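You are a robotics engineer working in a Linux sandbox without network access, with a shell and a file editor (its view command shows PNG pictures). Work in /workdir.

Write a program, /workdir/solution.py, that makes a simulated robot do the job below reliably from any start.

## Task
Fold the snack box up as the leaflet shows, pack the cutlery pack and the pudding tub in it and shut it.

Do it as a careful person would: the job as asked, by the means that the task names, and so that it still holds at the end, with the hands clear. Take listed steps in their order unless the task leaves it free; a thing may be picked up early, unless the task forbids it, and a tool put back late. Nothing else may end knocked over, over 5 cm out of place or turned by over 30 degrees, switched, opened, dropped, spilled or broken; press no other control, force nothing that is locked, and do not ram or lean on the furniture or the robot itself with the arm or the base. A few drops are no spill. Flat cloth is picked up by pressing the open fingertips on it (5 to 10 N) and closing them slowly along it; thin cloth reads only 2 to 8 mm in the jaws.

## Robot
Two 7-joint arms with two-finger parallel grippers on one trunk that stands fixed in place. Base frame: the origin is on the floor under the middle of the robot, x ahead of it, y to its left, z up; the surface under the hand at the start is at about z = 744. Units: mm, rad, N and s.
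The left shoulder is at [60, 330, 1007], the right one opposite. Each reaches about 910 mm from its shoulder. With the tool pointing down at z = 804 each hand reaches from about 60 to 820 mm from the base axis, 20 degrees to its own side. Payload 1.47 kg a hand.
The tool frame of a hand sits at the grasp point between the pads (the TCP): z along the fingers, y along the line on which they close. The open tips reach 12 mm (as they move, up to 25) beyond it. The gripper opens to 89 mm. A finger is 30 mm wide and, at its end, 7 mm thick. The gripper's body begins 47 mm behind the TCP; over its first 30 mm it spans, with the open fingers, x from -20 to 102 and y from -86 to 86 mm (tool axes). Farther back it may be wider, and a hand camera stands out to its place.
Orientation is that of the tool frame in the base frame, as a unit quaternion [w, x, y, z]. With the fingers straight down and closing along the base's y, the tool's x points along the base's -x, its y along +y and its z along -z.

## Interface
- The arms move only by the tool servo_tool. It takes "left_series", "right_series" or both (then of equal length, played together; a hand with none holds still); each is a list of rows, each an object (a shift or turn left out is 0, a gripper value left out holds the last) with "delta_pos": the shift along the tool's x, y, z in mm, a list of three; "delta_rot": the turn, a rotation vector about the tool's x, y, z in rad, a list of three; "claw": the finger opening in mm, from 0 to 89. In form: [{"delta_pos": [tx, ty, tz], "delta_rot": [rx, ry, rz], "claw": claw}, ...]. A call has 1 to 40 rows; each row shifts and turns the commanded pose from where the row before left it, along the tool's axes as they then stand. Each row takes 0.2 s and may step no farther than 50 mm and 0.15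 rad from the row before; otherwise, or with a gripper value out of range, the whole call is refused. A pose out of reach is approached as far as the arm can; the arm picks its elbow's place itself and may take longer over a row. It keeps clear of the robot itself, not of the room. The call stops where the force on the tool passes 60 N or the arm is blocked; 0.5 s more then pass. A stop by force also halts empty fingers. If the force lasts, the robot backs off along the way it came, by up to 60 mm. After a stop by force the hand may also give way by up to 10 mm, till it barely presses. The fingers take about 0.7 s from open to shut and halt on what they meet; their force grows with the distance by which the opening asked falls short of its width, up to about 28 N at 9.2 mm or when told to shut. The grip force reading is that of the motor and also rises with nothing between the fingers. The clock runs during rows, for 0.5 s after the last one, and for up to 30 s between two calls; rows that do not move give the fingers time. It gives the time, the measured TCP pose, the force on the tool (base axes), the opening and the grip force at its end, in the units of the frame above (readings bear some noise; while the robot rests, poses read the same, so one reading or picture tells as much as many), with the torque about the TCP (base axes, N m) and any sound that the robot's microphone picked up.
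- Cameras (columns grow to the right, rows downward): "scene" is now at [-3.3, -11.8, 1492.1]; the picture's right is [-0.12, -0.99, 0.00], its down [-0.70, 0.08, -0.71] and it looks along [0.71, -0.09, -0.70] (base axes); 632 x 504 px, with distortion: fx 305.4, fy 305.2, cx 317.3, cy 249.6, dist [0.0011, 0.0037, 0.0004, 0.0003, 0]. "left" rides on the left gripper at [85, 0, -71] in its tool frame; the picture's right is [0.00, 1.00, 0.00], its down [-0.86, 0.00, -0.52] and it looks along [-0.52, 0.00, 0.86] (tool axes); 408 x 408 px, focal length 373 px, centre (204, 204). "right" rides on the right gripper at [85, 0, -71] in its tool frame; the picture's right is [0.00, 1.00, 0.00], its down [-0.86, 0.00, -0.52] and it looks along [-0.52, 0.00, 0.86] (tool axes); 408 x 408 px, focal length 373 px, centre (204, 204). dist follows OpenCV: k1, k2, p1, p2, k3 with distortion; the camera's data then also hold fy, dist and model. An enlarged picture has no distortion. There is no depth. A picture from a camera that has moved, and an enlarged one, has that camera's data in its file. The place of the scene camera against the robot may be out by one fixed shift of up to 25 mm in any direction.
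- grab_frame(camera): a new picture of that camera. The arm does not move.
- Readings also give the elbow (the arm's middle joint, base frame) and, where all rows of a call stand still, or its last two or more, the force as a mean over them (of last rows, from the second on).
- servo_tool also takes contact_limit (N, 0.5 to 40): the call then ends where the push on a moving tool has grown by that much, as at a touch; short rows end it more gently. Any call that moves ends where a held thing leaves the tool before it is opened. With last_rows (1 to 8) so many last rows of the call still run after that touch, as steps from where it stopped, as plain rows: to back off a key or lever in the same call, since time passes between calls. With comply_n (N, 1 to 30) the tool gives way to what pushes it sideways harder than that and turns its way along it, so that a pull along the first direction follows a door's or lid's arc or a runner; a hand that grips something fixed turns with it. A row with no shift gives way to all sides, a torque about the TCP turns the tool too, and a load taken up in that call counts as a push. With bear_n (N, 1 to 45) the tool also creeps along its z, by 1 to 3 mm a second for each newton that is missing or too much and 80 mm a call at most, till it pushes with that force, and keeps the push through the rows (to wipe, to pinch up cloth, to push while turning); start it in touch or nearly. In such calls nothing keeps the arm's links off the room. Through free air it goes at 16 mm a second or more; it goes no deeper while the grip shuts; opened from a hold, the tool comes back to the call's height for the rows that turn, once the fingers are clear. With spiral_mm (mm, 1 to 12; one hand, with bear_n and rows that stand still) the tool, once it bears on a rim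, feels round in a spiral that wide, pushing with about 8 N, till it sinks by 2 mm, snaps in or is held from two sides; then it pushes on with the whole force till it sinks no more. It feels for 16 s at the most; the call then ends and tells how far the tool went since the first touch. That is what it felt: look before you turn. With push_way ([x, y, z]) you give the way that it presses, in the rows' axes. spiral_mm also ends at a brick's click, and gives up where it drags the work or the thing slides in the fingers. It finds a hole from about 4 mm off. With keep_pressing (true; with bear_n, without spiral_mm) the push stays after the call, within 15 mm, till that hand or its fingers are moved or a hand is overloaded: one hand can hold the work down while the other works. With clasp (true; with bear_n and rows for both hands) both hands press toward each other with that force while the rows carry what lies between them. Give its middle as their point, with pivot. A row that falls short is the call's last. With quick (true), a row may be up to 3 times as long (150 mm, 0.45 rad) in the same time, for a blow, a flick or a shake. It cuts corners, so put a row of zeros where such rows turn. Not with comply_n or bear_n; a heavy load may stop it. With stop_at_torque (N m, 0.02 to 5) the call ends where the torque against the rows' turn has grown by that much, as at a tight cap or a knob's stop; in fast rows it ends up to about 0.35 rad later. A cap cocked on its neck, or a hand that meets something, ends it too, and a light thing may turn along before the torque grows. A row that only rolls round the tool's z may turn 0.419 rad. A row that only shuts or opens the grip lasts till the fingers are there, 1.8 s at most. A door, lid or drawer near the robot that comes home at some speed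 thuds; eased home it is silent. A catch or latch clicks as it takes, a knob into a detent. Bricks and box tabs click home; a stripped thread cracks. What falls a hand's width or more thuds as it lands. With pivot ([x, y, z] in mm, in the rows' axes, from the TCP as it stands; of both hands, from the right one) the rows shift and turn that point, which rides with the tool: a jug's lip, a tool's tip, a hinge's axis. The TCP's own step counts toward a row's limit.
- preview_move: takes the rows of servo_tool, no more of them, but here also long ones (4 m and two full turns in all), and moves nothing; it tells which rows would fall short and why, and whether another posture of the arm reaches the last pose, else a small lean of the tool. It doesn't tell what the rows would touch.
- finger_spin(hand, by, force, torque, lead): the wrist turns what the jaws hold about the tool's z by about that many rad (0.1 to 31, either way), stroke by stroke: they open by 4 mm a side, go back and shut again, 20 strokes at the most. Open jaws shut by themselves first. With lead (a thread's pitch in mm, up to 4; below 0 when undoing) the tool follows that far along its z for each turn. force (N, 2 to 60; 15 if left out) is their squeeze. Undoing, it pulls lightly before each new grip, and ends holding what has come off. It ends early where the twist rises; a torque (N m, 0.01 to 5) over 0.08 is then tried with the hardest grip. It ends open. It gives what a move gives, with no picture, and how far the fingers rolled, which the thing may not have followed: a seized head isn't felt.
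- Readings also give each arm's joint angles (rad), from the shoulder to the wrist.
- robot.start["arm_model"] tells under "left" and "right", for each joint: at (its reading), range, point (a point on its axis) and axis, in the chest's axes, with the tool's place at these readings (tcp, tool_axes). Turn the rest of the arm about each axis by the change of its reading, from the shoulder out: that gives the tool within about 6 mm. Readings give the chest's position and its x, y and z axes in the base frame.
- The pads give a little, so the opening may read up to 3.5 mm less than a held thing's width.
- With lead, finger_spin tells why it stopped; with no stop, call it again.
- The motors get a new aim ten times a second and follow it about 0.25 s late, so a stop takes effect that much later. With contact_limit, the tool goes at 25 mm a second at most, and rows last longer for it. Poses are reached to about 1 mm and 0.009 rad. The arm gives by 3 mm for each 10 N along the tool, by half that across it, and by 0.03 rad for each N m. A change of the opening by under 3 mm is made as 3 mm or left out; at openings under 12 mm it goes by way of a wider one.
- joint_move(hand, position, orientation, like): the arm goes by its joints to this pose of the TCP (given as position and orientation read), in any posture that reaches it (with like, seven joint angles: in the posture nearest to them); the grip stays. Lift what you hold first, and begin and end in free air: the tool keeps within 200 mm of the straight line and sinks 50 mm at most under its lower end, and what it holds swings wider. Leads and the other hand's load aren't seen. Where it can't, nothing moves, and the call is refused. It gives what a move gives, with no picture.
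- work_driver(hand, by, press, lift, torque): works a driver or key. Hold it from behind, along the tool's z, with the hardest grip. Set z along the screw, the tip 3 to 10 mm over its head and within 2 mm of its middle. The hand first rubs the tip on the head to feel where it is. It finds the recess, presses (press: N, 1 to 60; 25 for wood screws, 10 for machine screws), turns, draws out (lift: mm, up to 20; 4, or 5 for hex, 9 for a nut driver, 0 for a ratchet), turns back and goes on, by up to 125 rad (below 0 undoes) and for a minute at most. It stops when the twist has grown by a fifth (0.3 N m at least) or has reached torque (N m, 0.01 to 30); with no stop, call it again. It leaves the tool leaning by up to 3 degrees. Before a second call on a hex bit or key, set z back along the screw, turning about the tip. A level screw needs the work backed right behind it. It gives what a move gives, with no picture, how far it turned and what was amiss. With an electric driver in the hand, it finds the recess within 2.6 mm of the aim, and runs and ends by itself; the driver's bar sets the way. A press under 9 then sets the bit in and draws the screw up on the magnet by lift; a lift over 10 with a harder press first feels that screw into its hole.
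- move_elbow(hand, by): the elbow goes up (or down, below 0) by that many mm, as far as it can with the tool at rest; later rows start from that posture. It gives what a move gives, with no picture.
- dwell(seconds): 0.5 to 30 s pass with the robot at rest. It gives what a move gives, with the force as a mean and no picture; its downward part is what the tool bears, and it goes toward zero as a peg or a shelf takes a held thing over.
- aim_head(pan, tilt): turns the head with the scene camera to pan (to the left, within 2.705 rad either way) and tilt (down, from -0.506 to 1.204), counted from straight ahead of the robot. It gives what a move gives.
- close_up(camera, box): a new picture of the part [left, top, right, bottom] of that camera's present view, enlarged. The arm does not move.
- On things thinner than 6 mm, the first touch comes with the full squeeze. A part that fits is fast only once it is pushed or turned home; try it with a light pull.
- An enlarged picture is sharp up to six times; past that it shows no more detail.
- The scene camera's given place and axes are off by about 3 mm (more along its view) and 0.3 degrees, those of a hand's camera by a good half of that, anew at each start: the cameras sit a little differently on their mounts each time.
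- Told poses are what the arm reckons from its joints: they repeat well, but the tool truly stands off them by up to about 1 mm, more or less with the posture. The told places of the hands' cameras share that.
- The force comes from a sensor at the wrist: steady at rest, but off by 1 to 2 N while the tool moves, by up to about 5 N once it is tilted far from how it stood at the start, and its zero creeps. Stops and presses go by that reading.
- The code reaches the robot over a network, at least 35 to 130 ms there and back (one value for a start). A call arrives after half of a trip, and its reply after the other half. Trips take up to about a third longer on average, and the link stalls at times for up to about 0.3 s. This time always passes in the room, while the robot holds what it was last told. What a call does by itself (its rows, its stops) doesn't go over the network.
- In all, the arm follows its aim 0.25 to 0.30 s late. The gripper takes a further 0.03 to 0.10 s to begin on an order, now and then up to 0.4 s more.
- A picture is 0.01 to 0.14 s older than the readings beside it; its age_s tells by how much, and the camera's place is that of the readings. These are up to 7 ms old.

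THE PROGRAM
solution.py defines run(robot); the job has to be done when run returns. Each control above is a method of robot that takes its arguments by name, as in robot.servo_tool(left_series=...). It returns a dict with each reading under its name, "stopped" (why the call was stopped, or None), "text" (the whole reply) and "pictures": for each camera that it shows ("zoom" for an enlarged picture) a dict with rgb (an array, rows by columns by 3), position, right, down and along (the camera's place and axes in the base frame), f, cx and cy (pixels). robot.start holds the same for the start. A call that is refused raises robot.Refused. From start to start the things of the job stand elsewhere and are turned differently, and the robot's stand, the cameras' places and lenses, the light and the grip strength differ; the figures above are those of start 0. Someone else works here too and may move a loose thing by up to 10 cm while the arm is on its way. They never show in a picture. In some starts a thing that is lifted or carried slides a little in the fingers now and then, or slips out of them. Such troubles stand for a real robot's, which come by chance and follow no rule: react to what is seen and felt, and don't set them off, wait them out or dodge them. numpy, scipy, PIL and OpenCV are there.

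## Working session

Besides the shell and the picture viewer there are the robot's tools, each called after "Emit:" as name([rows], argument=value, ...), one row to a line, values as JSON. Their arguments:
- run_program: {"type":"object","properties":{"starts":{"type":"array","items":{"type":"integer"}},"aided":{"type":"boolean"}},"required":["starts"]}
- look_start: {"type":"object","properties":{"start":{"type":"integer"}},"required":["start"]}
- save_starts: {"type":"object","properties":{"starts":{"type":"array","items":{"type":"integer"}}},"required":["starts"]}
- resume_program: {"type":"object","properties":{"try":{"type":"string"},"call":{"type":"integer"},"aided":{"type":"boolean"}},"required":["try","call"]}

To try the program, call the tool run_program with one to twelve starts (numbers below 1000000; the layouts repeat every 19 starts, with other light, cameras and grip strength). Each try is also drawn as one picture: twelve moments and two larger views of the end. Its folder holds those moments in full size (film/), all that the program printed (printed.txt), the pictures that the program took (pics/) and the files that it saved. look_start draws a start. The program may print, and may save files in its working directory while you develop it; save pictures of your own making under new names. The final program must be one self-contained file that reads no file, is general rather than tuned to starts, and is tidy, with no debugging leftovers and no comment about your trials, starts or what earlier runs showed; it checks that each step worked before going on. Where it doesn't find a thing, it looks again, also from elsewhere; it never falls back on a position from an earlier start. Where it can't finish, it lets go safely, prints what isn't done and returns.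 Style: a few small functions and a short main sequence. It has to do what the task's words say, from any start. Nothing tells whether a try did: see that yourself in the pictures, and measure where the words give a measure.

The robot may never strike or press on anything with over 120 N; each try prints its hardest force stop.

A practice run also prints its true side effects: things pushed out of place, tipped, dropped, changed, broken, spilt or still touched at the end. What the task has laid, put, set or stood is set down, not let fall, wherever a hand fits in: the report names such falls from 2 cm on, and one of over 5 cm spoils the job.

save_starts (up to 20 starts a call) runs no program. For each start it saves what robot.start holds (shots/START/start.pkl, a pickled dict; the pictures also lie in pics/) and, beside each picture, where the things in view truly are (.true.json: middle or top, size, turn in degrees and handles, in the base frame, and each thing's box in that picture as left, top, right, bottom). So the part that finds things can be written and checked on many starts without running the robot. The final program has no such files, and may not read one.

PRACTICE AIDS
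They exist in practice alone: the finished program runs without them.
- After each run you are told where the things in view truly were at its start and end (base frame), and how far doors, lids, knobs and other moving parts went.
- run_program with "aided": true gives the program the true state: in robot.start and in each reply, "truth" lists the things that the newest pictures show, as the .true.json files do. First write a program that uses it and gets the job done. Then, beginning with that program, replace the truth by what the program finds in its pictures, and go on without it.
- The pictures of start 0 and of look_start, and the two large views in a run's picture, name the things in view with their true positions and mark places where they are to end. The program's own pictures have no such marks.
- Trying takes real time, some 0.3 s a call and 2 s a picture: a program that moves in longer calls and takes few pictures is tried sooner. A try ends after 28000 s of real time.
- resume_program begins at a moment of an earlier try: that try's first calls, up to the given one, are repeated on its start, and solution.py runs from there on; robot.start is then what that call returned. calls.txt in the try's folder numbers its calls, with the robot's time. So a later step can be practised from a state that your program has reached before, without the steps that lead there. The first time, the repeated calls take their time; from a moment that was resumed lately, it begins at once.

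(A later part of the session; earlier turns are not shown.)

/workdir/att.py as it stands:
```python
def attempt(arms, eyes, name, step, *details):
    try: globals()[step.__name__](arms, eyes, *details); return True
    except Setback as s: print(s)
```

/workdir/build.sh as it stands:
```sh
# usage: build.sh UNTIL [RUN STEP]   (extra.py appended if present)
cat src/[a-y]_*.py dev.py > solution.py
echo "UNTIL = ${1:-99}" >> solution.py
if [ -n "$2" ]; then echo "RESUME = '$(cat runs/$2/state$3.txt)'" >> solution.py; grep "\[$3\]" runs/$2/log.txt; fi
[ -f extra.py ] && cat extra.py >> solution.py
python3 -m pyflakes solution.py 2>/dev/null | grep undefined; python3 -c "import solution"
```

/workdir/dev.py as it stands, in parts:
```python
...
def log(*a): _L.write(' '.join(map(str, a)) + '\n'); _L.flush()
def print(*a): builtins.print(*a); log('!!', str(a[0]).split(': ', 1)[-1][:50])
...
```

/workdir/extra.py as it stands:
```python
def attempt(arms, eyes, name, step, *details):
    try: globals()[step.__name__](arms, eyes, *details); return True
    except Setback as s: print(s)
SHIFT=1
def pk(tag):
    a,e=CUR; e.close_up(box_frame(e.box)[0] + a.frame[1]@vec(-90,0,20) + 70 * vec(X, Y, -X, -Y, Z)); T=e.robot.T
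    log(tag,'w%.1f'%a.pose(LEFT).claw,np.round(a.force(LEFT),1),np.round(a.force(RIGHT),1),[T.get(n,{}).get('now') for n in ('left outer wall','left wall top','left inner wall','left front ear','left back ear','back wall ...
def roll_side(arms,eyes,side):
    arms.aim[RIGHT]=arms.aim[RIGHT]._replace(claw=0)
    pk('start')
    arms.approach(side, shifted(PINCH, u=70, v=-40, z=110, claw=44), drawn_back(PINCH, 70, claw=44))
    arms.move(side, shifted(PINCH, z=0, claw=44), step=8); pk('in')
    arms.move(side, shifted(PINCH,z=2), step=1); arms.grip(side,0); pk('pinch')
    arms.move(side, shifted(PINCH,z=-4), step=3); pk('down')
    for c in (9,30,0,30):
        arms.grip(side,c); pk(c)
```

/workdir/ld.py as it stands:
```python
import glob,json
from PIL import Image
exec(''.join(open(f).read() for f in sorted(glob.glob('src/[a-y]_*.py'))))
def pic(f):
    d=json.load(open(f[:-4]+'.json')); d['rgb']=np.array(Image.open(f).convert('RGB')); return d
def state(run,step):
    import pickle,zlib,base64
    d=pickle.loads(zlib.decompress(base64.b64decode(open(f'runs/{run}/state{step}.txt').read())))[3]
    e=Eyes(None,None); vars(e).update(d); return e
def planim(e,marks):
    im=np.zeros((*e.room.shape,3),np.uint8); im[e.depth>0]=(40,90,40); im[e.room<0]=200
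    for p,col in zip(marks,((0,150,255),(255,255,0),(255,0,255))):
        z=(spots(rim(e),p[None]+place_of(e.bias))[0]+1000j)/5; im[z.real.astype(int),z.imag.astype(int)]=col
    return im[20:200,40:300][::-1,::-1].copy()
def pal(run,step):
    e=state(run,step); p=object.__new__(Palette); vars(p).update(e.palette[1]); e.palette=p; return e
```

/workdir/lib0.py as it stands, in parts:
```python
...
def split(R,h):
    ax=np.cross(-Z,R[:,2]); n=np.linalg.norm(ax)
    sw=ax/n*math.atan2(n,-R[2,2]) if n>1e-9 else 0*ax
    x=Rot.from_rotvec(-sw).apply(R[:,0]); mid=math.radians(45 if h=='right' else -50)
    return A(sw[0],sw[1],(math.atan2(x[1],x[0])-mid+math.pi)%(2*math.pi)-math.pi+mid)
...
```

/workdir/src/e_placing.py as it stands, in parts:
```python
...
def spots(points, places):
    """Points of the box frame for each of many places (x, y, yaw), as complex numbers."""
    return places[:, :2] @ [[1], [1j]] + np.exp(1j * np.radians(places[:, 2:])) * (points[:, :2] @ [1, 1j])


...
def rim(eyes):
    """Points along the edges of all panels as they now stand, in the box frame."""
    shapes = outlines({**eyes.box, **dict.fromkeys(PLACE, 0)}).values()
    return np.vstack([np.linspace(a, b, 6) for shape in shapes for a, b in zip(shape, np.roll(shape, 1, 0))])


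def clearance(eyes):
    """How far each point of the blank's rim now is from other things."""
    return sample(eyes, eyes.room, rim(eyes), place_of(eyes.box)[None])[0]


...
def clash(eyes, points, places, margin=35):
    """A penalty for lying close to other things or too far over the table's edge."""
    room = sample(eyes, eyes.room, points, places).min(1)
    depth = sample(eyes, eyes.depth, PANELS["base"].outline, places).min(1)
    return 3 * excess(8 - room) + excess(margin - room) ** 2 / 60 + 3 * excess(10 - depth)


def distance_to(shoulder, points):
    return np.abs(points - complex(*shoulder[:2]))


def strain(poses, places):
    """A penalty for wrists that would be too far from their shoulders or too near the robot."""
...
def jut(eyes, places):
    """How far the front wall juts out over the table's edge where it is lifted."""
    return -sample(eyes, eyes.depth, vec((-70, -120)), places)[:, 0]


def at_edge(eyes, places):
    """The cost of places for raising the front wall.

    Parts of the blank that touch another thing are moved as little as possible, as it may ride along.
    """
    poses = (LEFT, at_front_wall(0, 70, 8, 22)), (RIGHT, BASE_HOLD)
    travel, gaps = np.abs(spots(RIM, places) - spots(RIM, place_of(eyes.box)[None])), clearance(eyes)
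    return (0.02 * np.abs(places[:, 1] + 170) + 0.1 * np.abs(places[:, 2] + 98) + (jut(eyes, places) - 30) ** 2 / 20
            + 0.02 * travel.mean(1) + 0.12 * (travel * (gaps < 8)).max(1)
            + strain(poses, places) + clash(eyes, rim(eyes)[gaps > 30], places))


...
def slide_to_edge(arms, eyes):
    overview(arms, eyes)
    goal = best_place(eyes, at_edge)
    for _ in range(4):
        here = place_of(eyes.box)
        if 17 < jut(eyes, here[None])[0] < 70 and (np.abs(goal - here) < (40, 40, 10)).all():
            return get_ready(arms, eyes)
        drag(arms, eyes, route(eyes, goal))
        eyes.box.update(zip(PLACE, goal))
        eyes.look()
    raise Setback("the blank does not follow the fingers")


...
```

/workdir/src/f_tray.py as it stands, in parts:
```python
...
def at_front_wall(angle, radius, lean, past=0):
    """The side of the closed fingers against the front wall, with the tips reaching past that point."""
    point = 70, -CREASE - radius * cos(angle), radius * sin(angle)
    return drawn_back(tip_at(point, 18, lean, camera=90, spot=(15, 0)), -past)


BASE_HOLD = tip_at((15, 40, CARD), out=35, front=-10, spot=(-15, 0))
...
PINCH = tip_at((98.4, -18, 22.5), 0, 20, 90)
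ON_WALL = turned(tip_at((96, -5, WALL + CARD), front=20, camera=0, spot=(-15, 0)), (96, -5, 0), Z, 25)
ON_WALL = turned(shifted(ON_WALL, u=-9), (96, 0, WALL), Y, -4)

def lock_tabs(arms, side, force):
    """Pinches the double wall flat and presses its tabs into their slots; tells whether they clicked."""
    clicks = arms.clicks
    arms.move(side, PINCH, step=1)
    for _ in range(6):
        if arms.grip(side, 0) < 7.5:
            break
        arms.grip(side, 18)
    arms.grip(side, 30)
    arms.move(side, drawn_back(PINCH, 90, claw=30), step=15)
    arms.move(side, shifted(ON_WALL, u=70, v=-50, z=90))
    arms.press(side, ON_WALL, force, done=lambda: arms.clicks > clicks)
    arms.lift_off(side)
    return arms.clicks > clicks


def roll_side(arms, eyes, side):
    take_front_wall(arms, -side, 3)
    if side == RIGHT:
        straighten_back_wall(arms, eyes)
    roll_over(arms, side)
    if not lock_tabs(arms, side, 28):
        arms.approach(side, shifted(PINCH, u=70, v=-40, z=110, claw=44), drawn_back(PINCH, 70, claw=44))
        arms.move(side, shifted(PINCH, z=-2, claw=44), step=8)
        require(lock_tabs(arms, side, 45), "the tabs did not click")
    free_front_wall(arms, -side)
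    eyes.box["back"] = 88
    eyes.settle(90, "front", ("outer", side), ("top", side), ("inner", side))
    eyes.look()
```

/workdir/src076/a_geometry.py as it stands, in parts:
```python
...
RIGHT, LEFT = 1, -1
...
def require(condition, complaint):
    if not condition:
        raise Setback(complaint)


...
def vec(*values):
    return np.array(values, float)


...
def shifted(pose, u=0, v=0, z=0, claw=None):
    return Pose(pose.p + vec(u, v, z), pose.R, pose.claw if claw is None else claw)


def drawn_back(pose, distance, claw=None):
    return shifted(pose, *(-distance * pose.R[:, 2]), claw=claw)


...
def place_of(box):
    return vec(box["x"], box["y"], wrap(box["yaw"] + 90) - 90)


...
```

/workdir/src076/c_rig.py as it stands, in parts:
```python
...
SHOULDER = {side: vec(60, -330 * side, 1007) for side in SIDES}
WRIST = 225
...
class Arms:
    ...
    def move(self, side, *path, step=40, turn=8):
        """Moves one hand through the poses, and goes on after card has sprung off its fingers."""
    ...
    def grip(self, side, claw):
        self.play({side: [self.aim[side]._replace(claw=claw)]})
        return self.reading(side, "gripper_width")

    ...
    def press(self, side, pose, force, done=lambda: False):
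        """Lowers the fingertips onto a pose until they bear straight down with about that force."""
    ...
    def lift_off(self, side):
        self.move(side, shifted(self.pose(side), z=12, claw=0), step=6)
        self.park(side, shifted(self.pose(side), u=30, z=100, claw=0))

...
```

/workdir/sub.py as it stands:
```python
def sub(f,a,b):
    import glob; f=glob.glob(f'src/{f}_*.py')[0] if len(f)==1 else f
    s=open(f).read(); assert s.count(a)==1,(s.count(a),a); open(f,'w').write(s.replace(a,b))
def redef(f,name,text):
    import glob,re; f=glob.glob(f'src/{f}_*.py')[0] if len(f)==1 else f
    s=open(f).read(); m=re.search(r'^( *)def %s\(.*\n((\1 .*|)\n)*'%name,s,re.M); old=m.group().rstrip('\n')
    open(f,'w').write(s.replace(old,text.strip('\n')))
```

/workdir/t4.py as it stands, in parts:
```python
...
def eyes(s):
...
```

```bash
cd /workdir && rm extra.py && python3 - <<'E'
from sub import *
redef('f','lock_tabs','''
def lock_tabs(arms, side):
    """Pinches the double wall flat, drags its tabs into their slots and presses them home; tells whether they clicked."""
    clicks = arms.clicks
    arms.move(side, PINCH, step=1)
    for _ in range(6):
        if arms.grip(side, 0) < 7.5:
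            break
        arms.grip(side, 18)
    arms.move(side, shifted(PINCH, z=-5), step=3)
    arms.grip(side, 9)
    arms.grip(side, 30)
    arms.move(side, drawn_back(PINCH, 90, claw=30), step=15)
    arms.move(side, shifted(ON_WALL, u=70, v=-50, z=90))
    arms.press(side, ON_WALL, 25, done=lambda: arms.clicks > clicks)
    arms.lift_off(side)
    return arms.clicks > clicks
''')
sub('f','''    if not lock_tabs(arms, side, 28):
''','''    for tries in itertools.count(1):
        if lock_tabs(arms, side):
            break
        require(tries < 3, "the tabs did not click")
''')
sub('f','''        require(lock_tabs(arms, side, 45), "the tabs did not click")
''','')
sub('e','''    travel, gaps = np.abs(spots(RIM, places) - spots(RIM, place_of(eyes.box)[None])), clearance(eyes)''','''    points, gaps = rim(eyes), clearance(eyes)
    travel = np.abs(spots(points, places) - spots(points, place_of(eyes.box)[None]))''')
sub('e','rim(eyes)[gaps > 30]','points[gaps > 30]')
E
grep -n RIM src/*; cat > t13.py <<'E'
from ld import *
poses = (LEFT, at_front_wall(0, 70, 8, 22)), (LEFT,at_front_wall(55, 51, 15, 8)),(LEFT,at_front_wall(100,45,20)),(LEFT,at_front_wall(70,110,12)),(RIGHT, BASE_HOLD)
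print([drawn_back(p,WRIST).p.round() for s,p in poses])
for f in sorted(glob.glob('runs/0[67]*/state3.txt')):
    r=f.split('/')[1]; e=state(r,3); h=place_of(e.box)[None]; o=[]
    if r<'069': continue
    for s,p in poses[:2]:
        u,v,z=drawn_back(p,WRIST).p; w=spots(vec((s*u,v)),h)[0,0]; o+=[round(w.real),round(w.imag),round(distance_to(SHOULDER[-s],w)),strain([(s,p)],h).round()]
    print(r,h.round(),jut(e,h).round(),*o,strain(poses[-1:],h).round())
E
python3 t13.py
```

```text
[array([ 140., -173.,  212.]), array([ 145., -162.,  260.]), array([ 147., -146.,  262.]), array([ 147., -160.,  332.]), array([146.,  77., 211.])]
069_start12 [[ 491. -178. -100.]] [39.] 345 -9 429 [0.] 358 -7 439 [0.] [0.]
069_start13 [[ 425. -266. -101.]] [27.] 281 -96 322 [0.] 293 -94 332 [0.] [0.]
069_start15 [[ 554. -169.  -79.]] [31.] 356 -65 398 [0.] 367 -58 410 [0.] [0.]
069_start18 [[ 495. -173. -102.]] [29.] 353 -1 441 [0.] 365 1 450 [0.] [0.]
069_start6 [[ 389. -331.  -85.]] [25.] 205 -206 190 [41.] 216 -201 203 [23.] [0.]
069_start7 [[ 462. -246. -103.]] [23.] 326 -70 372 [0.] 338 -68 382 [0.] [0.]
069_start9 [[ 384. -428.  -87.]] [21.] 204 -297 148 [143.] 215 -292 160 [107.] [0.]
071_start15 [[ 550. -157.  -80.]] [32.] 355 -50 406 [0.] 365 -44 419 [0.] [0.]
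071_start3 [[ 459. -177. -100.]] [33.] 314 -8 411 [0.] 327 -5 420 [0.] [0.]
071_start7 [[ 462. -241.  -95.]] [32.] 303 -85 345 [0.] 315 -82 355 [0.] [0.]
076_start1 [[ 398. -171.  -94.]] [31.] 234 -20 355 [0.] 246 -17 364 [0.] [0.]
076_start11 [[ 300. -368. -108.]] [58.] 177 -182 188 [45.] 189 -182 196 [32.] [0.]
076_start2 [[ 451. -161.  -96.]] [23.] 292 -4 400 [0.] 304 -1 410 [0.] [0.]
076_start6 [[351. -81. -92.]] [18.] 182 65 413 [0.] 194 69 420 [0.] [0.]
076_start7 [[ 480. -245.  -96.]] [20.] 322 -88 356 [0.] 334 -85 367 [0.] [0.]
076_start9 [[ 350. -192.  -83.]] [32.] 162 -72 277 [0.] 173 -67 287 [0.] [0.]
```

```bash
cd /workdir && python3 - <<'E'
from sub import *
sub('e','''def at_edge(eyes''','''def edge_strain(places):
    return strain(((LEFT, at_front_wall(0, 70, 8, 22)), (RIGHT, BASE_HOLD)), places)


def at_edge(eyes''')
sub('e','''    poses = (LEFT, at_front_wall(0, 70, 8, 22)), (RIGHT, BASE_HOLD)
''','')
sub('e','''            + strain(poses, places) + clash(eyes, points''','''            + edge_strain(places) + clash(eyes, points''')
sub('e','''    for _ in range(4):
        here = place_of(eyes.box)
        if 17 < jut(eyes, here[None])[0] < 70 and (np.abs(goal - here) < (40, 40, 10)).all():''','''    for tries in range(4):
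        here = place_of(eyes.box)[None]
        at_ease = edge_strain(here) < edge_strain(goal[None]) + 5 + 10 * tries ** 2
        if at_ease and 17 < jut(eyes, here) < 70 and (np.abs(goal - here) < (40, 40, 10)).all():''')
E
sh build.sh
```

```text
(no output)
```

Emit:
run_program(starts=[11,6,7,2,5,8], aided=true)

```text
start 11: the program ran to its end; ended at 1054 s after 461 calls; force stops 0; side effects: none; picture: runs/081_start11/film.png
truly, at the start (base frame, mm): snack box middle [315.0, -558.0, 750.0], turned -83.0 degrees; cutlery pack middle [599.0, -169.0, 765.0], turned 78.0 degrees; pudding tub middle [544.0, -43.0, 775.0], turned -10.0 degrees; white kitchen board middle [565.0, -128.0, 753.0], turned -10.0 degrees; snack box right front ear middle [243.0, -692.0, 750.0], turned to -0.0 degrees (shut 90.0, open 0.0); snack box front wall middle [226.0, -569.0, 750.0], turned to 0.0 degrees (shut 90.0, open 0.0); snack box right outer wall middle [332.0, -689.0, 750.0], turned to -0.0 degrees (shut 90.0, open 0.0); snack box right wall top middle [336.0, -722.0, 750.0], turned to -0.0 degrees (shut 90.0, open 0.0); snack box right inner wall middle [340.0, -754.0, 750.0], turned to 0.0 degrees (shut 90.0, open 0.0); snack box left inner wall middle [290.0, -361.0, 750.0], turned to 0.0 degrees (shut 90.0, open 0.0); snack box left lid wing middle [478.0, -420.0, 750.0], turned to 0.0 degrees (shut 90.0, open 0.0); snack box right back ear middle [418.0, -670.0, 750.0], turned to 0.0 degrees (shut 90.0, open 0.0); snack box left back ear middle [386.0, -423.0, 750.0], turned to 0.0 degrees (shut 90.0, open 0.0); snack box left wall top middle [294.0, -394.0, 750.0], turned to 0.0 degrees (shut 90.0, open 0.0)
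truly, at the end (base frame, mm): snack box middle [407.0, -342.0, 750.0], turned -92.0 degrees; cutlery pack middle [443.0, -342.0, 759.0], turned 88.0 degrees; snack box inside top [411.0, -343.0, 751.0], turned -92.0 degrees; pudding tub middle [394.0, -342.0, 769.0], turned 25.0 degrees; snack box right lid wing middle [442.0, -434.0, 871.0], turned to 95.0 degrees (shut 90.0, open 0.0); snack box left lid wing middle [448.0, -254.0, 871.0], turned to 95.7 degrees (shut 90.0, open 0.0); snack box right wall top middle [404.0, -441.0, 812.0], turned to 89.1 degrees (shut 90.0, open 0.0); snack box left wall top middle [410.0, -244.0, 812.0], turned to 88.4 degrees (shut 90.0, open 0.0); snack box right outer wall middle [404.0, -443.0, 781.0], turned to 89.6 degrees (shut 90.0, open 0.0); snack box left outer wall middle [411.0, -241.0, 781.0], turned to 89.6 degrees (shut 90.0, open 0.0); snack box right inner wall middle [404.0, -438.0, 781.0], turned to 90.3 degrees (shut 90.0, open 0.0); white kitchen board middle [567.0, -125.0, 753.0], turned -10.0 degrees; snack box tuck flap middle [446.0, -344.0, 940.0], turned to 61.6 degrees (shut 90.0, open 0.0); snack box lid middle [468.0, -344.0, 869.0], turned to -1.3 degrees (shut 90.0, open 0.0); leaflet middle [707.0, -647.0, 881.0], turned -104.0 degrees; snack box back wall middle [466.0, -344.0, 781.0], turned to 89.3 degrees (shut 90.0, open 0.0)
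truly, parts that move: snack box right front ear turns from 90 (shut) to 0 (open) degrees: -0 at the start, -0.7 to 159.6 on the way, 89.5 at the end; snack box front wall turns from 90 (shut) to 0 (open) degrees: 0 at the start, 0 to 137.3 on the way, 89.3 at the end; snack box right outer wall turns from 90 (shut) to 0 (open) degrees: -0 at the start, -0 to 90.8 on the way, 89.6 at the end; snack box right wall top turns from 90 (shut) to 0 (open) degrees: -0 at the start, -0 to 103.5 on the way, 89.1 at the end; snack box right inner wall turns from 90 (shut) to 0 (open) degrees: 0 at the start, 0 to 105.3 on the way, 90.3 at the end; snack box left inner wall turns from 90 (shut) to 0 (open) degrees: 0 at the start, -0.5 to 106.4 on the way, 90.9 at the end; snack box left lid wing turns from 90 (shut) to 0 (open) degrees: 0 at the start, 0 to 160.2 on the way, 95.7 at the end; snack box right back ear turns from 90 (shut) to 0 (open) degrees: 0 at the start, -16.8 to 153.5 on the way, 89.5 at the end
Trying to turn the left ears in: the ears or the side wall sprang back.
Trying to fold the left wing: the wing is not folded in.
Trying to fold the left wing: the wing is not folded in.
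Trying to fold the left wing: the wing is not folded in.

start 6: the program ran to its end; ended at 1120 s after 541 calls; force stops 0; side effects: none; picture: runs/081_start6/film.png
truly, at the start (base frame, mm): snack box middle [428.0, -80.0, 743.0], turned -77.0 degrees; cutlery pack middle [473.0, 196.0, 760.0], turned 89.0 degrees; snack box inside top [432.0, -79.0, 744.0], turned -77.0 degrees; pudding tub middle [396.0, 310.0, 768.0], turned 1.0 degrees; snack box right outer wall middle [457.0, -209.0, 743.0], turned to 0.0 degrees (shut 90.0, open 0.0); snack box back wall middle [516.0, -61.0, 743.0], turned to 0.0 degrees (shut 90.0, open 0.0); snack box front wall middle [341.0, -100.0, 743.0], turned to -0.0 degrees (shut 90.0, open 0.0); snack box right back ear middle [541.0, -182.0, 743.0], turned to 0.0 degrees (shut 90.0, open 0.0); snack box right wall top middle [465.0, -242.0, 743.0], turned to -0.0 degrees (shut 90.0, open 0.0); snack box right front ear middle [370.0, -221.0, 743.0], turned to -0.0 degrees (shut 90.0, open 0.0); white kitchen board middle [432.0, 230.0, 747.0], turned 1.0 degrees; snack box right inner wall middle [472.0, -274.0, 743.0], turned to -0.0 degrees (shut 90.0, open 0.0); snack box left inner wall middle [385.0, 113.0, 743.0], turned to -0.0 degrees (shut 90.0, open 0.0); snack box lid middle [602.0, -41.0, 743.0], turned to -0.0 degrees (shut 90.0, open 0.0); snack box left outer wall middle [399.0, 48.0, 743.0], turned to 0.0 degrees (shut 90.0, open 0.0); snack box left wall top middle [392.0, 81.0, 743.0], turned to -0.0 degrees (shut 90.0, open 0.0)
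truly, at the end (base frame, mm): snack box middle [510.0, -173.0, 743.0], turned -95.0 degrees; cutlery pack middle [549.0, -176.0, 752.0], turned 86.0 degrees; pudding tub middle [503.0, -172.0, 762.0], turned -105.0 degrees; snack box right lid wing middle [498.0, -263.0, 817.0], turned to 95.3 degrees (shut 90.0, open 0.0); snack box right wall top middle [502.0, -272.0, 805.0], turned to 88.9 degrees (shut 90.0, open 0.0); snack box left lid wing middle [513.0, -83.0, 817.0], turned to 95.2 degrees (shut 90.0, open 0.0); snack box left wall top middle [518.0, -75.0, 805.0], turned to 89.0 degrees (shut 90.0, open 0.0); white kitchen board middle [414.0, 242.0, 746.0], turned 17.0 degrees; snack box right outer wall middle [502.0, -274.0, 774.0], turned to 89.6 degrees (shut 90.0, open 0.0); snack box left outer wall middle [518.0, -73.0, 774.0], turned to 89.6 degrees (shut 90.0, open 0.0); snack box right inner wall middle [502.0, -269.0, 774.0], turned to 90.5 degrees (shut 90.0, open 0.0); snack box left inner wall middle [518.0, -78.0, 774.0], turned to 90.3 degrees (shut 90.0, open 0.0); snack box tuck flap middle [446.0, -168.0, 857.0], turned to 55.3 degrees (shut 90.0, open 0.0); snack box lid middle [519.0, -174.0, 836.0], turned to 55.8 degrees (shut 90.0, open 0.0); snack box front wall middle [452.0, -169.0, 773.0], turned to 90.7 degrees (shut 90.0, open 0.0); snack box back wall middle [568.0, -178.0, 774.0], turned to 91.1 degrees (shut 90.0, open 0.0)
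truly, parts that move: snack box right outer wall turns from 90 (shut) to 0 (open) degrees: 0 at the start, 0 to 90.6 on the way, 89.6 at the end; snack box back wall turns from 90 (shut) to 0 (open) degrees: 0 at the start, 0 to 92.9 on the way, 91.1 at the end; snack box front wall turns from 90 (shut) to 0 (open) degrees: -0 at the start, -0 to 145.1 on the way, 90.7 at the end; snack box right back ear turns from 90 (shut) to 0 (open) degrees: 0 at the start, -14.4 to 153.4 on the way, 89.5 at the end; snack box right wall top turns from 90 (shut) to 0 (open) degrees: -0 at the start, -0 to 98.8 on the way, 88.9 at the end; snack box right front ear turns from 90 (shut) to 0 (open) degrees: -0 at the start, -14.6 to 156.8 on the way, 89.5 at the end; snack box right inner wall turns from 90 (shut) to 0 (open) degrees: -0 at the start, -0 to 107 on the way, 90.5 at the end; snack box left inner wall turns from 90 (shut) to 0 (open) degrees: -0 at the start, -0.4 to 107.1 on the way, 90.3 at the end
Trying to shut the lid: the lid is not shut.
Trying to shut the lid: the lid is caught.
Trying to shut the lid: the lid is not shut.

start 7: the program ran to its end; ended at 1077 s after 487 calls; force stops 0; side effects: none; picture: runs/081_start7/film.png
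truly, at the start (base frame, mm): snack box middle [558.0, -281.0, 737.0], turned -85.0 degrees; cutlery pack middle [785.0, -23.0, 753.0], turned 151.0 degrees; snack box inside top [562.0, -280.0, 738.0], turned -85.0 degrees; pudding tub middle [649.0, -35.0, 763.0], turned 62.0 degrees; snack box left inner wall middle [540.0, -83.0, 737.0], turned to 0.0 degrees (shut 90.0, open 0.0); snack box left wall top middle [543.0, -116.0, 737.0], turned to 0.0 degrees (shut 90.0, open 0.0); snack box left front ear middle [459.0, -165.0, 737.0], turned to -0.0 degrees (shut 90.0, open 0.0); snack box left outer wall middle [546.0, -149.0, 737.0], turned to -0.1 degrees (shut 90.0, open 0.0); snack box front wall middle [469.0, -289.0, 737.0], turned to -0.0 degrees (shut 90.0, open 0.0); snack box right front ear middle [481.0, -413.0, 737.0], turned to 0.0 degrees (shut 90.0, open 0.0); snack box left back ear middle [634.0, -149.0, 737.0], turned to -0.0 degrees (shut 90.0, open 0.0); snack box right outer wall middle [570.0, -412.0, 737.0], turned to 0.0 degrees (shut 90.0, open 0.0); snack box right wall top middle [573.0, -445.0, 737.0], turned to -0.0 degrees (shut 90.0, open 0.0); white kitchen board middle [735.0, -42.0, 741.0], turned 62.0 degrees; snack box right inner wall middle [576.0, -478.0, 737.0], turned to -0.0 degrees (shut 90.0, open 0.0); snack box right back ear middle [657.0, -397.0, 737.0], turned to -0.0 degrees (shut 90.0, open 0.0)
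truly, at the end (base frame, mm): snack box middle [572.0, -330.0, 737.0], turned -64.0 degrees; cutlery pack middle [601.0, -302.0, 746.0], turned 118.0 degrees; snack box inside top [576.0, -329.0, 738.0], turned -64.0 degrees; pudding tub middle [538.0, -274.0, 756.0], turned 108.0 degrees; snack box tuck flap middle [511.0, -360.0, 867.0], turned to 13.8 degrees (shut 90.0, open 0.0); snack box left wall top middle [529.0, -242.0, 799.0], turned to 89.1 degrees (shut 90.0, open 0.0); snack box left lid wing middle [528.0, -251.0, 809.0], turned to 94.6 degrees (shut 90.0, open 0.0); snack box left outer wall middle [528.0, -239.0, 768.0], turned to 89.6 degrees (shut 90.0, open 0.0); snack box right lid wing middle [607.0, -414.0, 810.0], turned to 95.9 degrees (shut 90.0, open 0.0); white kitchen board middle [702.0, -51.0, 740.0], turned 49.0 degrees; snack box right wall top middle [615.0, -419.0, 799.0], turned to 89.0 degrees (shut 90.0, open 0.0); snack box left front ear middle [500.0, -256.0, 766.0], turned to 89.5 degrees (shut 90.0, open 0.0); snack box right outer wall middle [616.0, -421.0, 768.0], turned to 89.6 degrees (shut 90.0, open 0.0); snack box right inner wall middle [614.0, -417.0, 769.0], turned to 90.4 degrees (shut 90.0, open 0.0); snack box front wall middle [520.0, -356.0, 768.0], turned to 90.6 degrees (shut 90.0, open 0.0); snack box lid middle [579.0, -327.0, 829.0], turned to 57.6 degrees (shut 90.0, open 0.0)
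truly, parts that move: snack box left inner wall turns from 90 (shut) to 0 (open) degrees: 0 at the start, -0.4 to 106 on the way, 91.3 at the end; snack box left wall top turns from 90 (shut) to 0 (open) degrees: 0 at the start, -0.4 to 103.4 on the way, 89.1 at the end; snack box left front ear turns from 90 (shut) to 0 (open) degrees: -0 at the start, -18.6 to 159.1 on the way, 89.5 at the end; snack box left outer wall turns from 90 (shut) to 0 (open) degrees: -0.1 at the start, -2.1 to 90.5 on the way, 89.6 at the end; snack box front wall turns from 90 (shut) to 0 (open) degrees: -0 at the start, -0 to 146 on the way, 90.6 at the end; snack box right front ear turns from 90 (shut) to 0 (open) degrees: 0 at the start, -18.6 to 156.8 on the way, 89.5 at the end; snack box left back ear turns from 90 (shut) to 0 (open) degrees: -0 at the start, -24.2 to 155.8 on the way, 89.5 at the end; snack box right outer wall turns from 90 (shut) to 0 (open) degrees: 0 at the start, 0 to 90.4 on the way, 89.6 at the end
Trying to shut the lid: the lid is not shut.
Trying to shut the lid: the lid is not shut.
Trying to shut the lid: the lid is caught.

start 2: the program ran to its end; ended at 886 s after 397 calls; force stops 0; side effects: none; picture: runs/081_start2/film.png
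truly, at the start (base frame, mm): snack box middle [510.0, -139.0, 749.0], turned -66.0 degrees; cutlery pack middle [619.0, 188.0, 764.0], turned -29.0 degrees; snack box inside top [513.0, -138.0, 750.0], turned -66.0 degrees; pudding tub middle [755.0, 202.0, 774.0], turned -117.0 degrees; snack box left inner wall middle [429.0, 42.0, 749.0], turned to 0.0 degrees (shut 90.0, open 0.0); snack box left front ear middle [379.0, -61.0, 749.0], turned to -0.0 degrees (shut 90.0, open 0.0); snack box front wall middle [428.0, -175.0, 749.0], turned to 0.0 degrees (shut 90.0, open 0.0); snack box left wall top middle [442.0, 12.0, 749.0], turned to 0.0 degrees (shut 90.0, open 0.0); snack box left outer wall middle [456.0, -19.0, 749.0], turned to -0.0 degrees (shut 90.0, open 0.0); snack box left back ear middle [539.0, 10.0, 749.0], turned to 0.0 degrees (shut 90.0, open 0.0); snack box left lid wing middle [626.0, 40.0, 749.0], turned to 0.0 degrees (shut 90.0, open 0.0); snack box right front ear middle [480.0, -289.0, 749.0], turned to -0.0 degrees (shut 90.0, open 0.0); white kitchen board middle [668.0, 207.0, 752.0], turned -117.0 degrees; snack box back wall middle [591.0, -103.0, 749.0], turned to -0.0 degrees (shut 90.0, open 0.0); snack box right outer wall middle [563.0, -260.0, 749.0], turned to -0.0 degrees (shut 90.0, open 0.0); snack box right wall top middle [577.0, -290.0, 749.0], turned to 0.0 degrees (shut 90.0, open 0.0)
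truly, at the end (base frame, mm): snack box middle [504.0, -177.0, 749.0], turned -102.0 degrees; cutlery pack middle [540.0, -184.0, 758.0], turned -102.0 degrees; pudding tub middle [499.0, -176.0, 768.0], turned -115.0 degrees; snack box right wall top middle [484.0, -274.0, 811.0], turned to 87.2 degrees (shut 90.0, open 0.0); snack box left wall top middle [525.0, -81.0, 811.0], turned to 88.3 degrees (shut 90.0, open 0.0); white kitchen board middle [668.0, 207.0, 752.0], turned -117.0 degrees; snack box right outer wall middle [483.0, -276.0, 780.0], turned to 89.6 degrees (shut 90.0, open 0.0); snack box left outer wall middle [525.0, -79.0, 780.0], turned to 89.6 degrees (shut 90.0, open 0.0); snack box right inner wall middle [484.0, -271.0, 781.0], turned to 92.5 degrees (shut 90.0, open 0.0); snack box right lid wing middle [485.0, -266.0, 785.0], turned to 95.4 degrees (shut 90.0, open 0.0); snack box left inner wall middle [524.0, -84.0, 780.0], turned to 91.1 degrees (shut 90.0, open 0.0); snack box left lid wing middle [522.0, -89.0, 785.0], turned to 95.0 degrees (shut 90.0, open 0.0); snack box lid middle [504.0, -177.0, 809.0], turned to 90.8 degrees (shut 90.0, open 0.0); snack box front wall middle [447.0, -165.0, 779.0], turned to 89.2 degrees (shut 90.0, open 0.0); snack box tuck flap middle [449.0, -166.0, 779.0], turned to 88.8 degrees (shut 90.0, open 0.0); snack box back wall middle [561.0, -189.0, 780.0], turned to 91.2 degrees (shut 90.0, open 0.0)
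truly, parts that move: snack box left inner wall turns from 90 (shut) to 0 (open) degrees: 0 at the start, -0.4 to 105.5 on the way, 91.1 at the end; snack box left front ear turns from 90 (shut) to 0 (open) degrees: -0 at the start, -12.7 to 157.6 on the way, 89.6 at the end; snack box front wall turns from 90 (shut) to 0 (open) degrees: 0 at the start, 0 to 144.1 on the way, 89.2 at the end; snack box left wall top turns from 90 (shut) to 0 (open) degrees: 0 at the start, -0.4 to 103.5 on the way, 88.3 at the end; snack box left outer wall turns from 90 (shut) to 0 (open) degrees: -0 at the start, -0 to 90.5 on the way, 89.6 at the end; snack box left back ear turns from 90 (shut) to 0 (open) degrees: 0 at the start, -16.9 to 156.5 on the way, 89.5 at the end; snack box left lid wing turns from 90 (shut) to 0 (open) degrees: 0 at the start, 0 to 159.2 on the way, 95 at the end; snack box right front ear turns from 90 (shut) to 0 (open) degrees: -0 at the start, -12.7 to 157.7 on the way, 89.5 at the end
Trying to pack the pudding tub: the pudding tub is not in the jaws.

start 5: the program ran to its end; ended at 841 s after 370 calls; force stops 0; side effects: none; picture: runs/081_start5/film.png
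truly, at the start (base frame, mm): snack box middle [550.0, -377.0, 751.0], turned -106.0 degrees; cutlery pack middle [693.0, 66.0, 766.0], turned -81.0 degrees; snack box inside top [554.0, -379.0, 752.0], turned -106.0 degrees; pudding tub middle [788.0, -32.0, 776.0], turned -169.0 degrees; snack box right front ear middle [432.0, -473.0, 751.0], turned to -0.0 degrees (shut 90.0, open 0.0); snack box right outer wall middle [514.0, -504.0, 751.0], turned to -0.0 degrees (shut 90.0, open 0.0); snack box right wall top middle [505.0, -537.0, 751.0], turned to -0.0 degrees (shut 90.0, open 0.0); snack box front wall middle [464.0, -353.0, 751.0], turned to 0.0 degrees (shut 90.0, open 0.0); snack box right inner wall middle [496.0, -568.0, 751.0], turned to 0.0 degrees (shut 90.0, open 0.0); snack box right back ear middle [601.0, -521.0, 751.0], turned to 0.0 degrees (shut 90.0, open 0.0); snack box back wall middle [636.0, -402.0, 751.0], turned to -0.0 degrees (shut 90.0, open 0.0); snack box left front ear middle [500.0, -234.0, 751.0], turned to -0.0 degrees (shut 90.0, open 0.0); snack box left outer wall middle [586.0, -251.0, 751.0], turned to -0.0 degrees (shut 90.0, open 0.0); snack box right lid wing middle [691.0, -538.0, 751.0], turned to 0.0 degrees (shut 90.0, open 0.0); snack box lid middle [721.0, -426.0, 751.0], turned to 0.0 degrees (shut 90.0, open 0.0); snack box left wall top middle [595.0, -218.0, 751.0], turned to 0.0 degrees (shut 90.0, open 0.0)
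truly, at the end (base frame, mm): snack box middle [584.0, -238.0, 751.0], turned -98.0 degrees; cutlery pack middle [693.0, 66.0, 766.0], turned -81.0 degrees; snack box inside top [588.0, -238.0, 752.0], turned -98.0 degrees; pudding tub middle [788.0, -32.0, 776.0], turned -169.0 degrees; snack box left inner wall middle [606.0, -69.0, 818.0], turned to 1.2 degrees (shut 90.0, open 0.0); snack box left lid wing middle [659.0, -131.0, 872.0], turned to 0.5 degrees (shut 90.0, open 0.0); snack box right lid wing middle [627.0, -361.0, 872.0], turned to 3.2 degrees (shut 90.0, open 0.0); snack box right inner wall middle [564.0, -389.0, 795.0], turned to 54.8 degrees (shut 90.0, open 0.0); snack box left wall top middle [603.0, -91.0, 795.0], turned to 1.2 degrees (shut 90.0, open 0.0); snack box right wall top middle [562.0, -399.0, 765.0], turned to 47.4 degrees (shut 90.0, open 0.0); snack box left outer wall middle [600.0, -115.0, 772.0], turned to 43.2 degrees (shut 90.0, open 0.0); white kitchen board middle [739.0, 40.0, 754.0], turned -169.0 degrees; snack box right outer wall middle [567.0, -368.0, 757.0], turned to 11.3 degrees (shut 90.0, open 0.0); snack box right front ear middle [537.0, -331.0, 782.0], turned to 88.9 degrees (shut 90.0, open 0.0); snack box left back ear middle [630.0, -148.0, 781.0], turned to 96.6 degrees (shut 90.0, open 0.0); snack box right back ear middle [604.0, -338.0, 781.0], turned to 93.4 degrees (shut 90.0, open 0.0)
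truly, parts that move: snack box right front ear turns from 90 (shut) to 0 (open) degrees: -0 at the start, -14 to 156.5 on the way, 88.9 at the end; snack box right outer wall turns from 90 (shut) to 0 (open) degrees: -0 at the start, -0.5 to 90.8 on the way, 11.3 at the end; snack box right wall top turns from 90 (shut) to 0 (open) degrees: -0 at the start, -0 to 88.8 on the way, 47.4 at the end; snack box front wall turns from 90 (shut) to 0 (open) degrees: 0 at the start, 0 to 144.8 on the way, 86.6 at the end; snack box right inner wall turns from 90 (shut) to 0 (open) degrees: 0 at the start, -0.1 to 107.4 on the way, 54.8 at the end; snack box right back ear turns from 90 (shut) to 0 (open) degrees: 0 at the start, -18 to 156.9 on the way, 93.4 at the end; snack box back wall turns from 90 (shut) to 0 (open) degrees: -0 at the start, -0 to 94.4 on the way, 88.4 at the end; snack box left front ear turns from 90 (shut) to 0 (open) degrees: -0 at the start, -14 to 160.2 on the way, 95.2 at the end
Trying to turn the left ears in: the ears or the side wall sprang back.
Trying to lock the right wall: there was nothing to press on.
Trying to lock the right wall: there was nothing to press on.
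Trying to lock the right wall: there was nothing to press on.

start 8: the program ran to its end; ended at 1028 s after 466 calls; force stops 0; side effects: none; picture: runs/081_start8/film.png
truly, at the start (base frame, mm): snack box middle [562.0, -78.0, 740.0], turned -115.0 degrees; cutlery pack middle [658.0, 341.0, 755.0], turned -62.0 degrees; snack box inside top [565.0, -79.0, 741.0], turned -115.0 degrees; pudding tub middle [780.0, 278.0, 765.0], turned -150.0 degrees; snack box right front ear middle [430.0, -154.0, 740.0], turned to -0.0 degrees (shut 90.0, open 0.0); snack box right outer wall middle [507.0, -198.0, 740.0], turned to -0.0 degrees (shut 90.0, open 0.0); snack box right wall top middle [493.0, -228.0, 740.0], turned to -0.0 degrees (shut 90.0, open 0.0); snack box right inner wall middle [480.0, -258.0, 740.0], turned to -0.0 degrees (shut 90.0, open 0.0); snack box front wall middle [481.0, -41.0, 740.0], turned to 0.0 degrees (shut 90.0, open 0.0); snack box right back ear middle [590.0, -227.0, 740.0], turned to 0.0 degrees (shut 90.0, open 0.0); snack box left front ear middle [533.0, 72.0, 740.0], turned to -0.0 degrees (shut 90.0, open 0.0); snack box back wall middle [643.0, -115.0, 740.0], turned to -0.0 degrees (shut 90.0, open 0.0); white kitchen board middle [710.0, 330.0, 743.0], turned -150.0 degrees; snack box left inner wall middle [644.0, 103.0, 740.0], turned to 0.0 degrees (shut 90.0, open 0.0); snack box right lid wing middle [677.0, -257.0, 740.0], turned to 0.0 degrees (shut 90.0, open 0.0); snack box left wall top middle [630.0, 73.0, 740.0], turned to 0.0 degrees (shut 90.0, open 0.0)
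truly, at the end (base frame, mm): pudding tub middle [565.0, -156.0, 759.0], turned -154.0 degrees; snack box right wall top middle [565.0, -255.0, 802.0], turned to 88.4 degrees (shut 90.0, open 0.0); snack box left wall top middle [587.0, -58.0, 802.0], turned to 88.3 degrees (shut 90.0, open 0.0); snack box right outer wall middle [564.0, -257.0, 771.0], turned to 89.6 degrees (shut 90.0, open 0.0); snack box left outer wall middle [587.0, -56.0, 771.0], turned to 89.6 degrees (shut 90.0, open 0.0); snack box right inner wall middle [565.0, -252.0, 772.0], turned to 91.0 degrees (shut 90.0, open 0.0); snack box right lid wing middle [565.0, -246.0, 777.0], turned to 94.7 degrees (shut 90.0, open 0.0); snack box left inner wall middle [586.0, -61.0, 772.0], turned to 91.1 degrees (shut 90.0, open 0.0); snack box left lid wing middle [585.0, -66.0, 776.0], turned to 94.5 degrees (shut 90.0, open 0.0); white kitchen board middle [710.0, 330.0, 743.0], turned -150.0 degrees; snack box lid middle [576.0, -156.0, 800.0], turned to 91.0 degrees (shut 90.0, open 0.0); snack box front wall middle [517.0, -150.0, 771.0], turned to 89.3 degrees (shut 90.0, open 0.0); snack box tuck flap middle [519.0, -150.0, 770.0], turned to 88.6 degrees (shut 90.0, open 0.0); snack box back wall middle [633.0, -163.0, 771.0], turned to 91.0 degrees (shut 90.0, open 0.0)
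truly, parts that move: snack box right front ear turns from 90 (shut) to 0 (open) degrees: -0 at the start, -12.2 to 158.2 on the way, 89.5 at the end; snack box right outer wall turns from 90 (shut) to 0 (open) degrees: -0 at the start, -0 to 90.5 on the way, 89.6 at the end; snack box right wall top turns from 90 (shut) to 0 (open) degrees: -0 at the start, -0.1 to 103.3 on the way, 88.4 at the end; snack box right inner wall turns from 90 (shut) to 0 (open) degrees: -0 at the start, -0.1 to 106.4 on the way, 91 at the end; snack box front wall turns from 90 (shut) to 0 (open) degrees: 0 at the start, 0 to 143.9 on the way, 89.3 at the end; snack box right back ear turns from 90 (shut) to 0 (open) degrees: 0 at the start, -14.3 to 152 on the way, 89.5 at the end; snack box left front ear turns from 90 (shut) to 0 (open) degrees: -0 at the start, -12.2 to 157.8 on the way, 89.5 at the end; snack box back wall turns from 90 (shut) to 0 (open) degrees: -0 at the start, -0 to 92.7 on the way, 91 at the end
Trying to break the back crease: the back crease has sprung flat.
Trying to pack the pudding tub: the pudding tub slipped out.
```

```bash
cd /workdir; cat > s.sh <<'E'
N=${1:-$(ls runs | tail -1 | cut -d_ -f1)}; for d in runs/${N}_*; do echo "== $d"; awk '/^#/{h=$1 $3} /!!|short#|stop#|END|GAVE|Error|lid seen|heard.*(thud|crack)/{ if($0 !~ /left the tool/) print h, substr($0,1,150)}' $d/log.txt; done
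E
sh s.sh; grep -A3 -h '\[7\]' runs/081*/log.txt | grep -v '^#' | cut -c1-70
```

```text
== runs/081_start11
#154[8] !! the ears or the side wall sprang back.
#391[17] !! the wing is not folded in.
#391[17] !! the wing is not folded in.
#391[17] !! the wing is not folded in.
#391[17] GAVE UP
== runs/081_start2
#275[14] !! the pudding tub is not in the jaws.
#368[18]   lid seen 90 90.8
#368[18] END #397 t=886
== runs/081_start5
#155[8] !! the ears or the side wall sprang back.
#233[10] !! there was nothing to press on.
#233[10] !! there was nothing to press on.
#233[10] !! there was nothing to press on.
#233[10] GAVE UP
== runs/081_start6
#436[18]   lid seen 49.0 55.8
#436[18] !! the lid is not shut.
#436[18] !! the lid is caught.
#436[18]   lid seen 51.5 55.8
#436[18] !! the lid is not shut.
#436[18] GAVE UP
== runs/081_start7
#367[18]   lid seen 48.5 55.9
#367[18] !! the lid is not shut.
#367[18]   lid seen 57.375 57.4
#367[18] !! the lid is not shut.
#367[18] !! the lid is caught.
#367[18] GAVE UP
== runs/081_start8
#104[5] !! the back crease has sprung flat.
#338[14] !! the pudding tub slipped out.
#437[18]   lid seen 90 91.0
#437[18] END #466 t=1028
  route to [ 400. -340.  -90.] 27 [70. 70.] 0
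  box 400 -338 -89.5 err -0.5 0.4 0.5 z-0.4 back=85 Rbe=0/-5 Lbe=0/-5
--
  route to [ 508. -175. -100.] 8 [ 70. -70.] 0
  box 508 -176 -100.3 err -0.3 0.1 0.0 z-0.0 back=86 Rbe=0/-6 Lbe=0/-6
--
  route to [ 580. -235.  -95.] 17 [-70.  70.] 0
  box 580 -235 -95.6 err 0.2 -0.9 -0.2 z0.3 back=86 Rbe=0/-7 Lbe=0/-7
--
  route to [ 508. -175. -100.] 22 [ 70. -70.] 0
  box 508 -176 -99.8 err -0.1 0.2 0.2 z-0.2 back=86
--
  route to [ 484. -310. -100.] 10 [-70. -70.] 0
  box 483 -311 -100.0 err -0.8 1.0 0.3 z-0.3 back=92 Rfe=0/-7 Rbe=0/-1
--
  route to [ 574. -160. -100.] 9 [-70. -70.] 0
  box 574 -160 -99.8 err -1.5 0.2 0.4 z-0.9 back=86
```

```bash
cd /workdir && p(){ echo "= $1"; sed -n "/\[$2\]/,/\[$3\]/p" runs/081_start$1/log.txt | cut -c1-140; }; p 11 8 9; p 11 16 18; p 5 8 11; p 6 15 19; p 7 15 19; p 8 5 6; p 8 14 15; p 2 14 15
```

```text
= 11
#154 t=312 [8] turn the left ears in
  box 398 -340 -89.1 err -1.5 -0.8 0.4 z-0.4 back=64 Lo=44/43 Lbe=2/94
!! the ears or the side wall sprang back.
  box 398 -339 -89.2 err -1.5 -0.3 0.3 z-0.4 back=65 Lo=44/43 Lbe=7/94
  box 399 -340 -89.2 err -0.8 -0.5 0.3 z-0.4 back=64 Lo=70/70 Lbe=68/94
#209 t=490 [9] turn the right ears in
= 11
#377 t=852 [16] fold the right wing
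  box 410 -342 -92.1 err -0.2 0.0 -0.1 z-0.4 flap=39 Rw=98/95
#391 t=894 [17] fold the left wing
  box 409 -342 -91.8 err -0.3 0.2 0.2 z-0.4 flap=39 Rw=97/95 Lw=70/96
!! the wing is not folded in.
  box 408 -342 -91.9 err -1.0 -0.2 -0.2 z-0.4 flap=39 Rw=98/95 Lw=70/96
!! the wing is not folded in.
  box 406 -342 -91.7 err -0.8 -0.2 0.3 z-0.4 flap=38 Rw=98/95 Lw=70/96
!! the wing is not folded in.
GAVE UP
= 5
#155 t=318 [8] turn the left ears in
  box 585 -237 -95.8 err 1.0 -0.9 -0.1 z0.3 back=83 Rbe=0/-7 Lo=0/1 Lfe=90/-1 Lbe=2
!! the ears or the side wall sprang back.
  box 585 -238 -95.8 err 1.2 -1.4 -0.1 z0.3 back=83 Lo=-0/1 Lfe=90/-1 Lbe=-10/-7
  box 586 -238 -95.8 err 1.1 -0.8 -0.3 z0.3 back=67 Rbe=0/-6 Lo=45/44 Lfe=90/96 Lbe=90
#210 t=497 [9] turn the right ears in
  box 586 -238 -96.3 err 0.1 -0.8 -0.3 z0.3 back=66 Ro=44/44 Rbe=92/94 Lo=44/43 Lfe=90/95
#233 t=580 [10] lock the right wall
!! there was nothing to press on.
  box 585 -238 -97.0 err 0.2 -0.8 -0.7 z0.3 back=87 Ro=82/23 Rt=0/51 Ri=0/57 Lo=44/43 Lfe=90/95
!! there was nothing to press on.
  box 584 -239 -97.7 err -0.8 -1.0 -0.9 z0.3 back=88 Ro=82/11 Rt=0/51 Ri=0/57 Lo=44/43 Lfe=90/95
!! there was nothing to press on.
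GAVE UP
= 6
#391 t=767 [15] fold the tuck flap
  box 508 -171 -98.2 err 0.4 0.2 0.0 z-0.2 flap=60
#408 t=808 [16] fold the right wing
  box 509 -170 -97.9 err 1.1 0.6 -0.2 z-0.2 flap=46 Rw=97/96
#422 t=851 [17] fold the left wing
  box 509 -170 -97.9 err 0.7 0.5 -0.2 z-0.2 flap=45 Rw=98/96 Lw=100/95
#436 t=894 [18] shut the lid
  box 511 -170 -98.1 err 2.2 0.5 -0.4 z-0.2 lid=0 flap=114 Rw=97/96 Lw=100/95
  lid seen 49.0 55.8
!! the lid is not shut.
  box 507 -170 -97.2 err -1.0 0.3 0.3 z-0.2 Rw=90/95 Lw=90/95
!! the lid is caught.
  box 562 -182 -99.8 err 51.5 -8.9 -5.3 z-0.2 lid=120 flap=4 Rw=90/95 Lw=90/95
  box 511 -172 -94.4 err 1.0 1.3 0.2 z-0.2 lid=20 flap=3 Rw=90/95 Lw=90/95
  lid seen 51.5 55.8
!! the lid is not shut.
GAVE UP
= 7
#322 t=700 [15] fold the tuck flap
  box 475 -306 -98.5 err -0.4 0.8 0.4 z-0.3 flap=59
#339 t=741 [16] fold the right wing
  box 474 -305 -98.1 err -1.8 1.0 0.1 z-0.3 flap=62 Rw=97/96
#353 t=783 [17] fold the left wing
  box 472 -304 -98.1 err -1.7 1.0 0.1 z-0.3 flap=62 Rw=97/96 Lw=80/96
#367 t=826 [18] shut the lid
  lid seen 48.5 55.9
!! the lid is not shut.
  box 472 -304 -97.8 err -2.2 0.5 0.5 z-0.3 Rw=90/96 Lw=90/96
  box 472 -304 -98.1 err -2.2 1.5 0.1 z-0.3 lid=58 flap=49 Rw=90/96 Lw=90/96
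  stop#426 tuck_flap_in+9 stopped in row 7 (right hand): the held thing left the tool; the commanded pose is now the
  stop#437 shut_lid+11 stopped in row 6 (right hand): the held thing left the tool; the commanded pose is now the
  lid seen 57.375 57.4
!! the lid is not shut.
  box 502 -311 -96.8 err -2.5 1.2 0.0 z-0.3 Rw=90/96 Lw=90/96
  box 502 -310 -96.7 err -2.5 1.8 0.1 z-0.3 lid=58 flap=2 Rw=90/96 Lw=90/96
!! the lid is caught.
GAVE UP
= 8
#104 t=210 [5] break the back crease
  box 566 -144 -94.7 err -2.8 0.1 0.2 z-0.9
  box 569 -148 -92.8 err -4.1 0.7 0.3 z-15.9
!! the back crease has sprung flat.
  box 568 -148 -92.8 err -4.4 0.9 0.4 z-15.9
  box 567 -141 -93.9 err -14.6 1.6 -0.2 z-34.9 front=84/70
#151 t=302 [6] raise the back wall
= 8
#338 t=744 [14] pack the pudding tub
  in box None [-458.  144.   27.] -52
  stop#351 carry_in+3 stopped in row 4 (left hand): the held thing left the tool; the commanded pose is now the 
  box 576 -157 -97.8 err -0.5 0.2 0.2 z-0.9 back=90/89
!! the pudding tub slipped out.
  box 576 -157 -97.8 err -0.5 0.2 0.2 z-0.9 back=90
  in box None [-457.  148.   27.] -54
  box 576 -157 -97.8 err -0.5 0.2 0.2 z-0.9 back=90/89
  box 576 -157 -97.6 err -0.5 0.2 0.4 z-0.9 back=90
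  in box [ -0. -16.] [ -0. -10.  21.] -56
#392 t=833 [15] fold the tuck flap
= 2
#275 t=627 [14] pack the pudding tub
  in box None [-418.  175.   26.] -16
!! the pudding tub is not in the jaws.
  in box None [-390.  118.   26.] -17
  box 506 -176 -100.6 err -0.4 0.3 -0.2 z-0.0 back=90/89
  box 506 -176 -100.6 err -0.4 0.0 0.0 z-0.0 back=90
  in box [  1. -12.] [ 1. -8. 20.] -14
#323 t=698 [15] fold the tuck flap
```

```bash
cd /workdir && cat att.py - > extra.py <<'E'
VERBOSE=('tuck_flap_in','shut_lid')
PICS=('tuck_flap_in+9','tuck_flap_in+7','shut_lid+9','shut_lid+10','shut_lid+11','shut_lid+12')
E
sh build.sh 18 081_start7 18
```

```text
#367 t=826 [18] shut the lid
```

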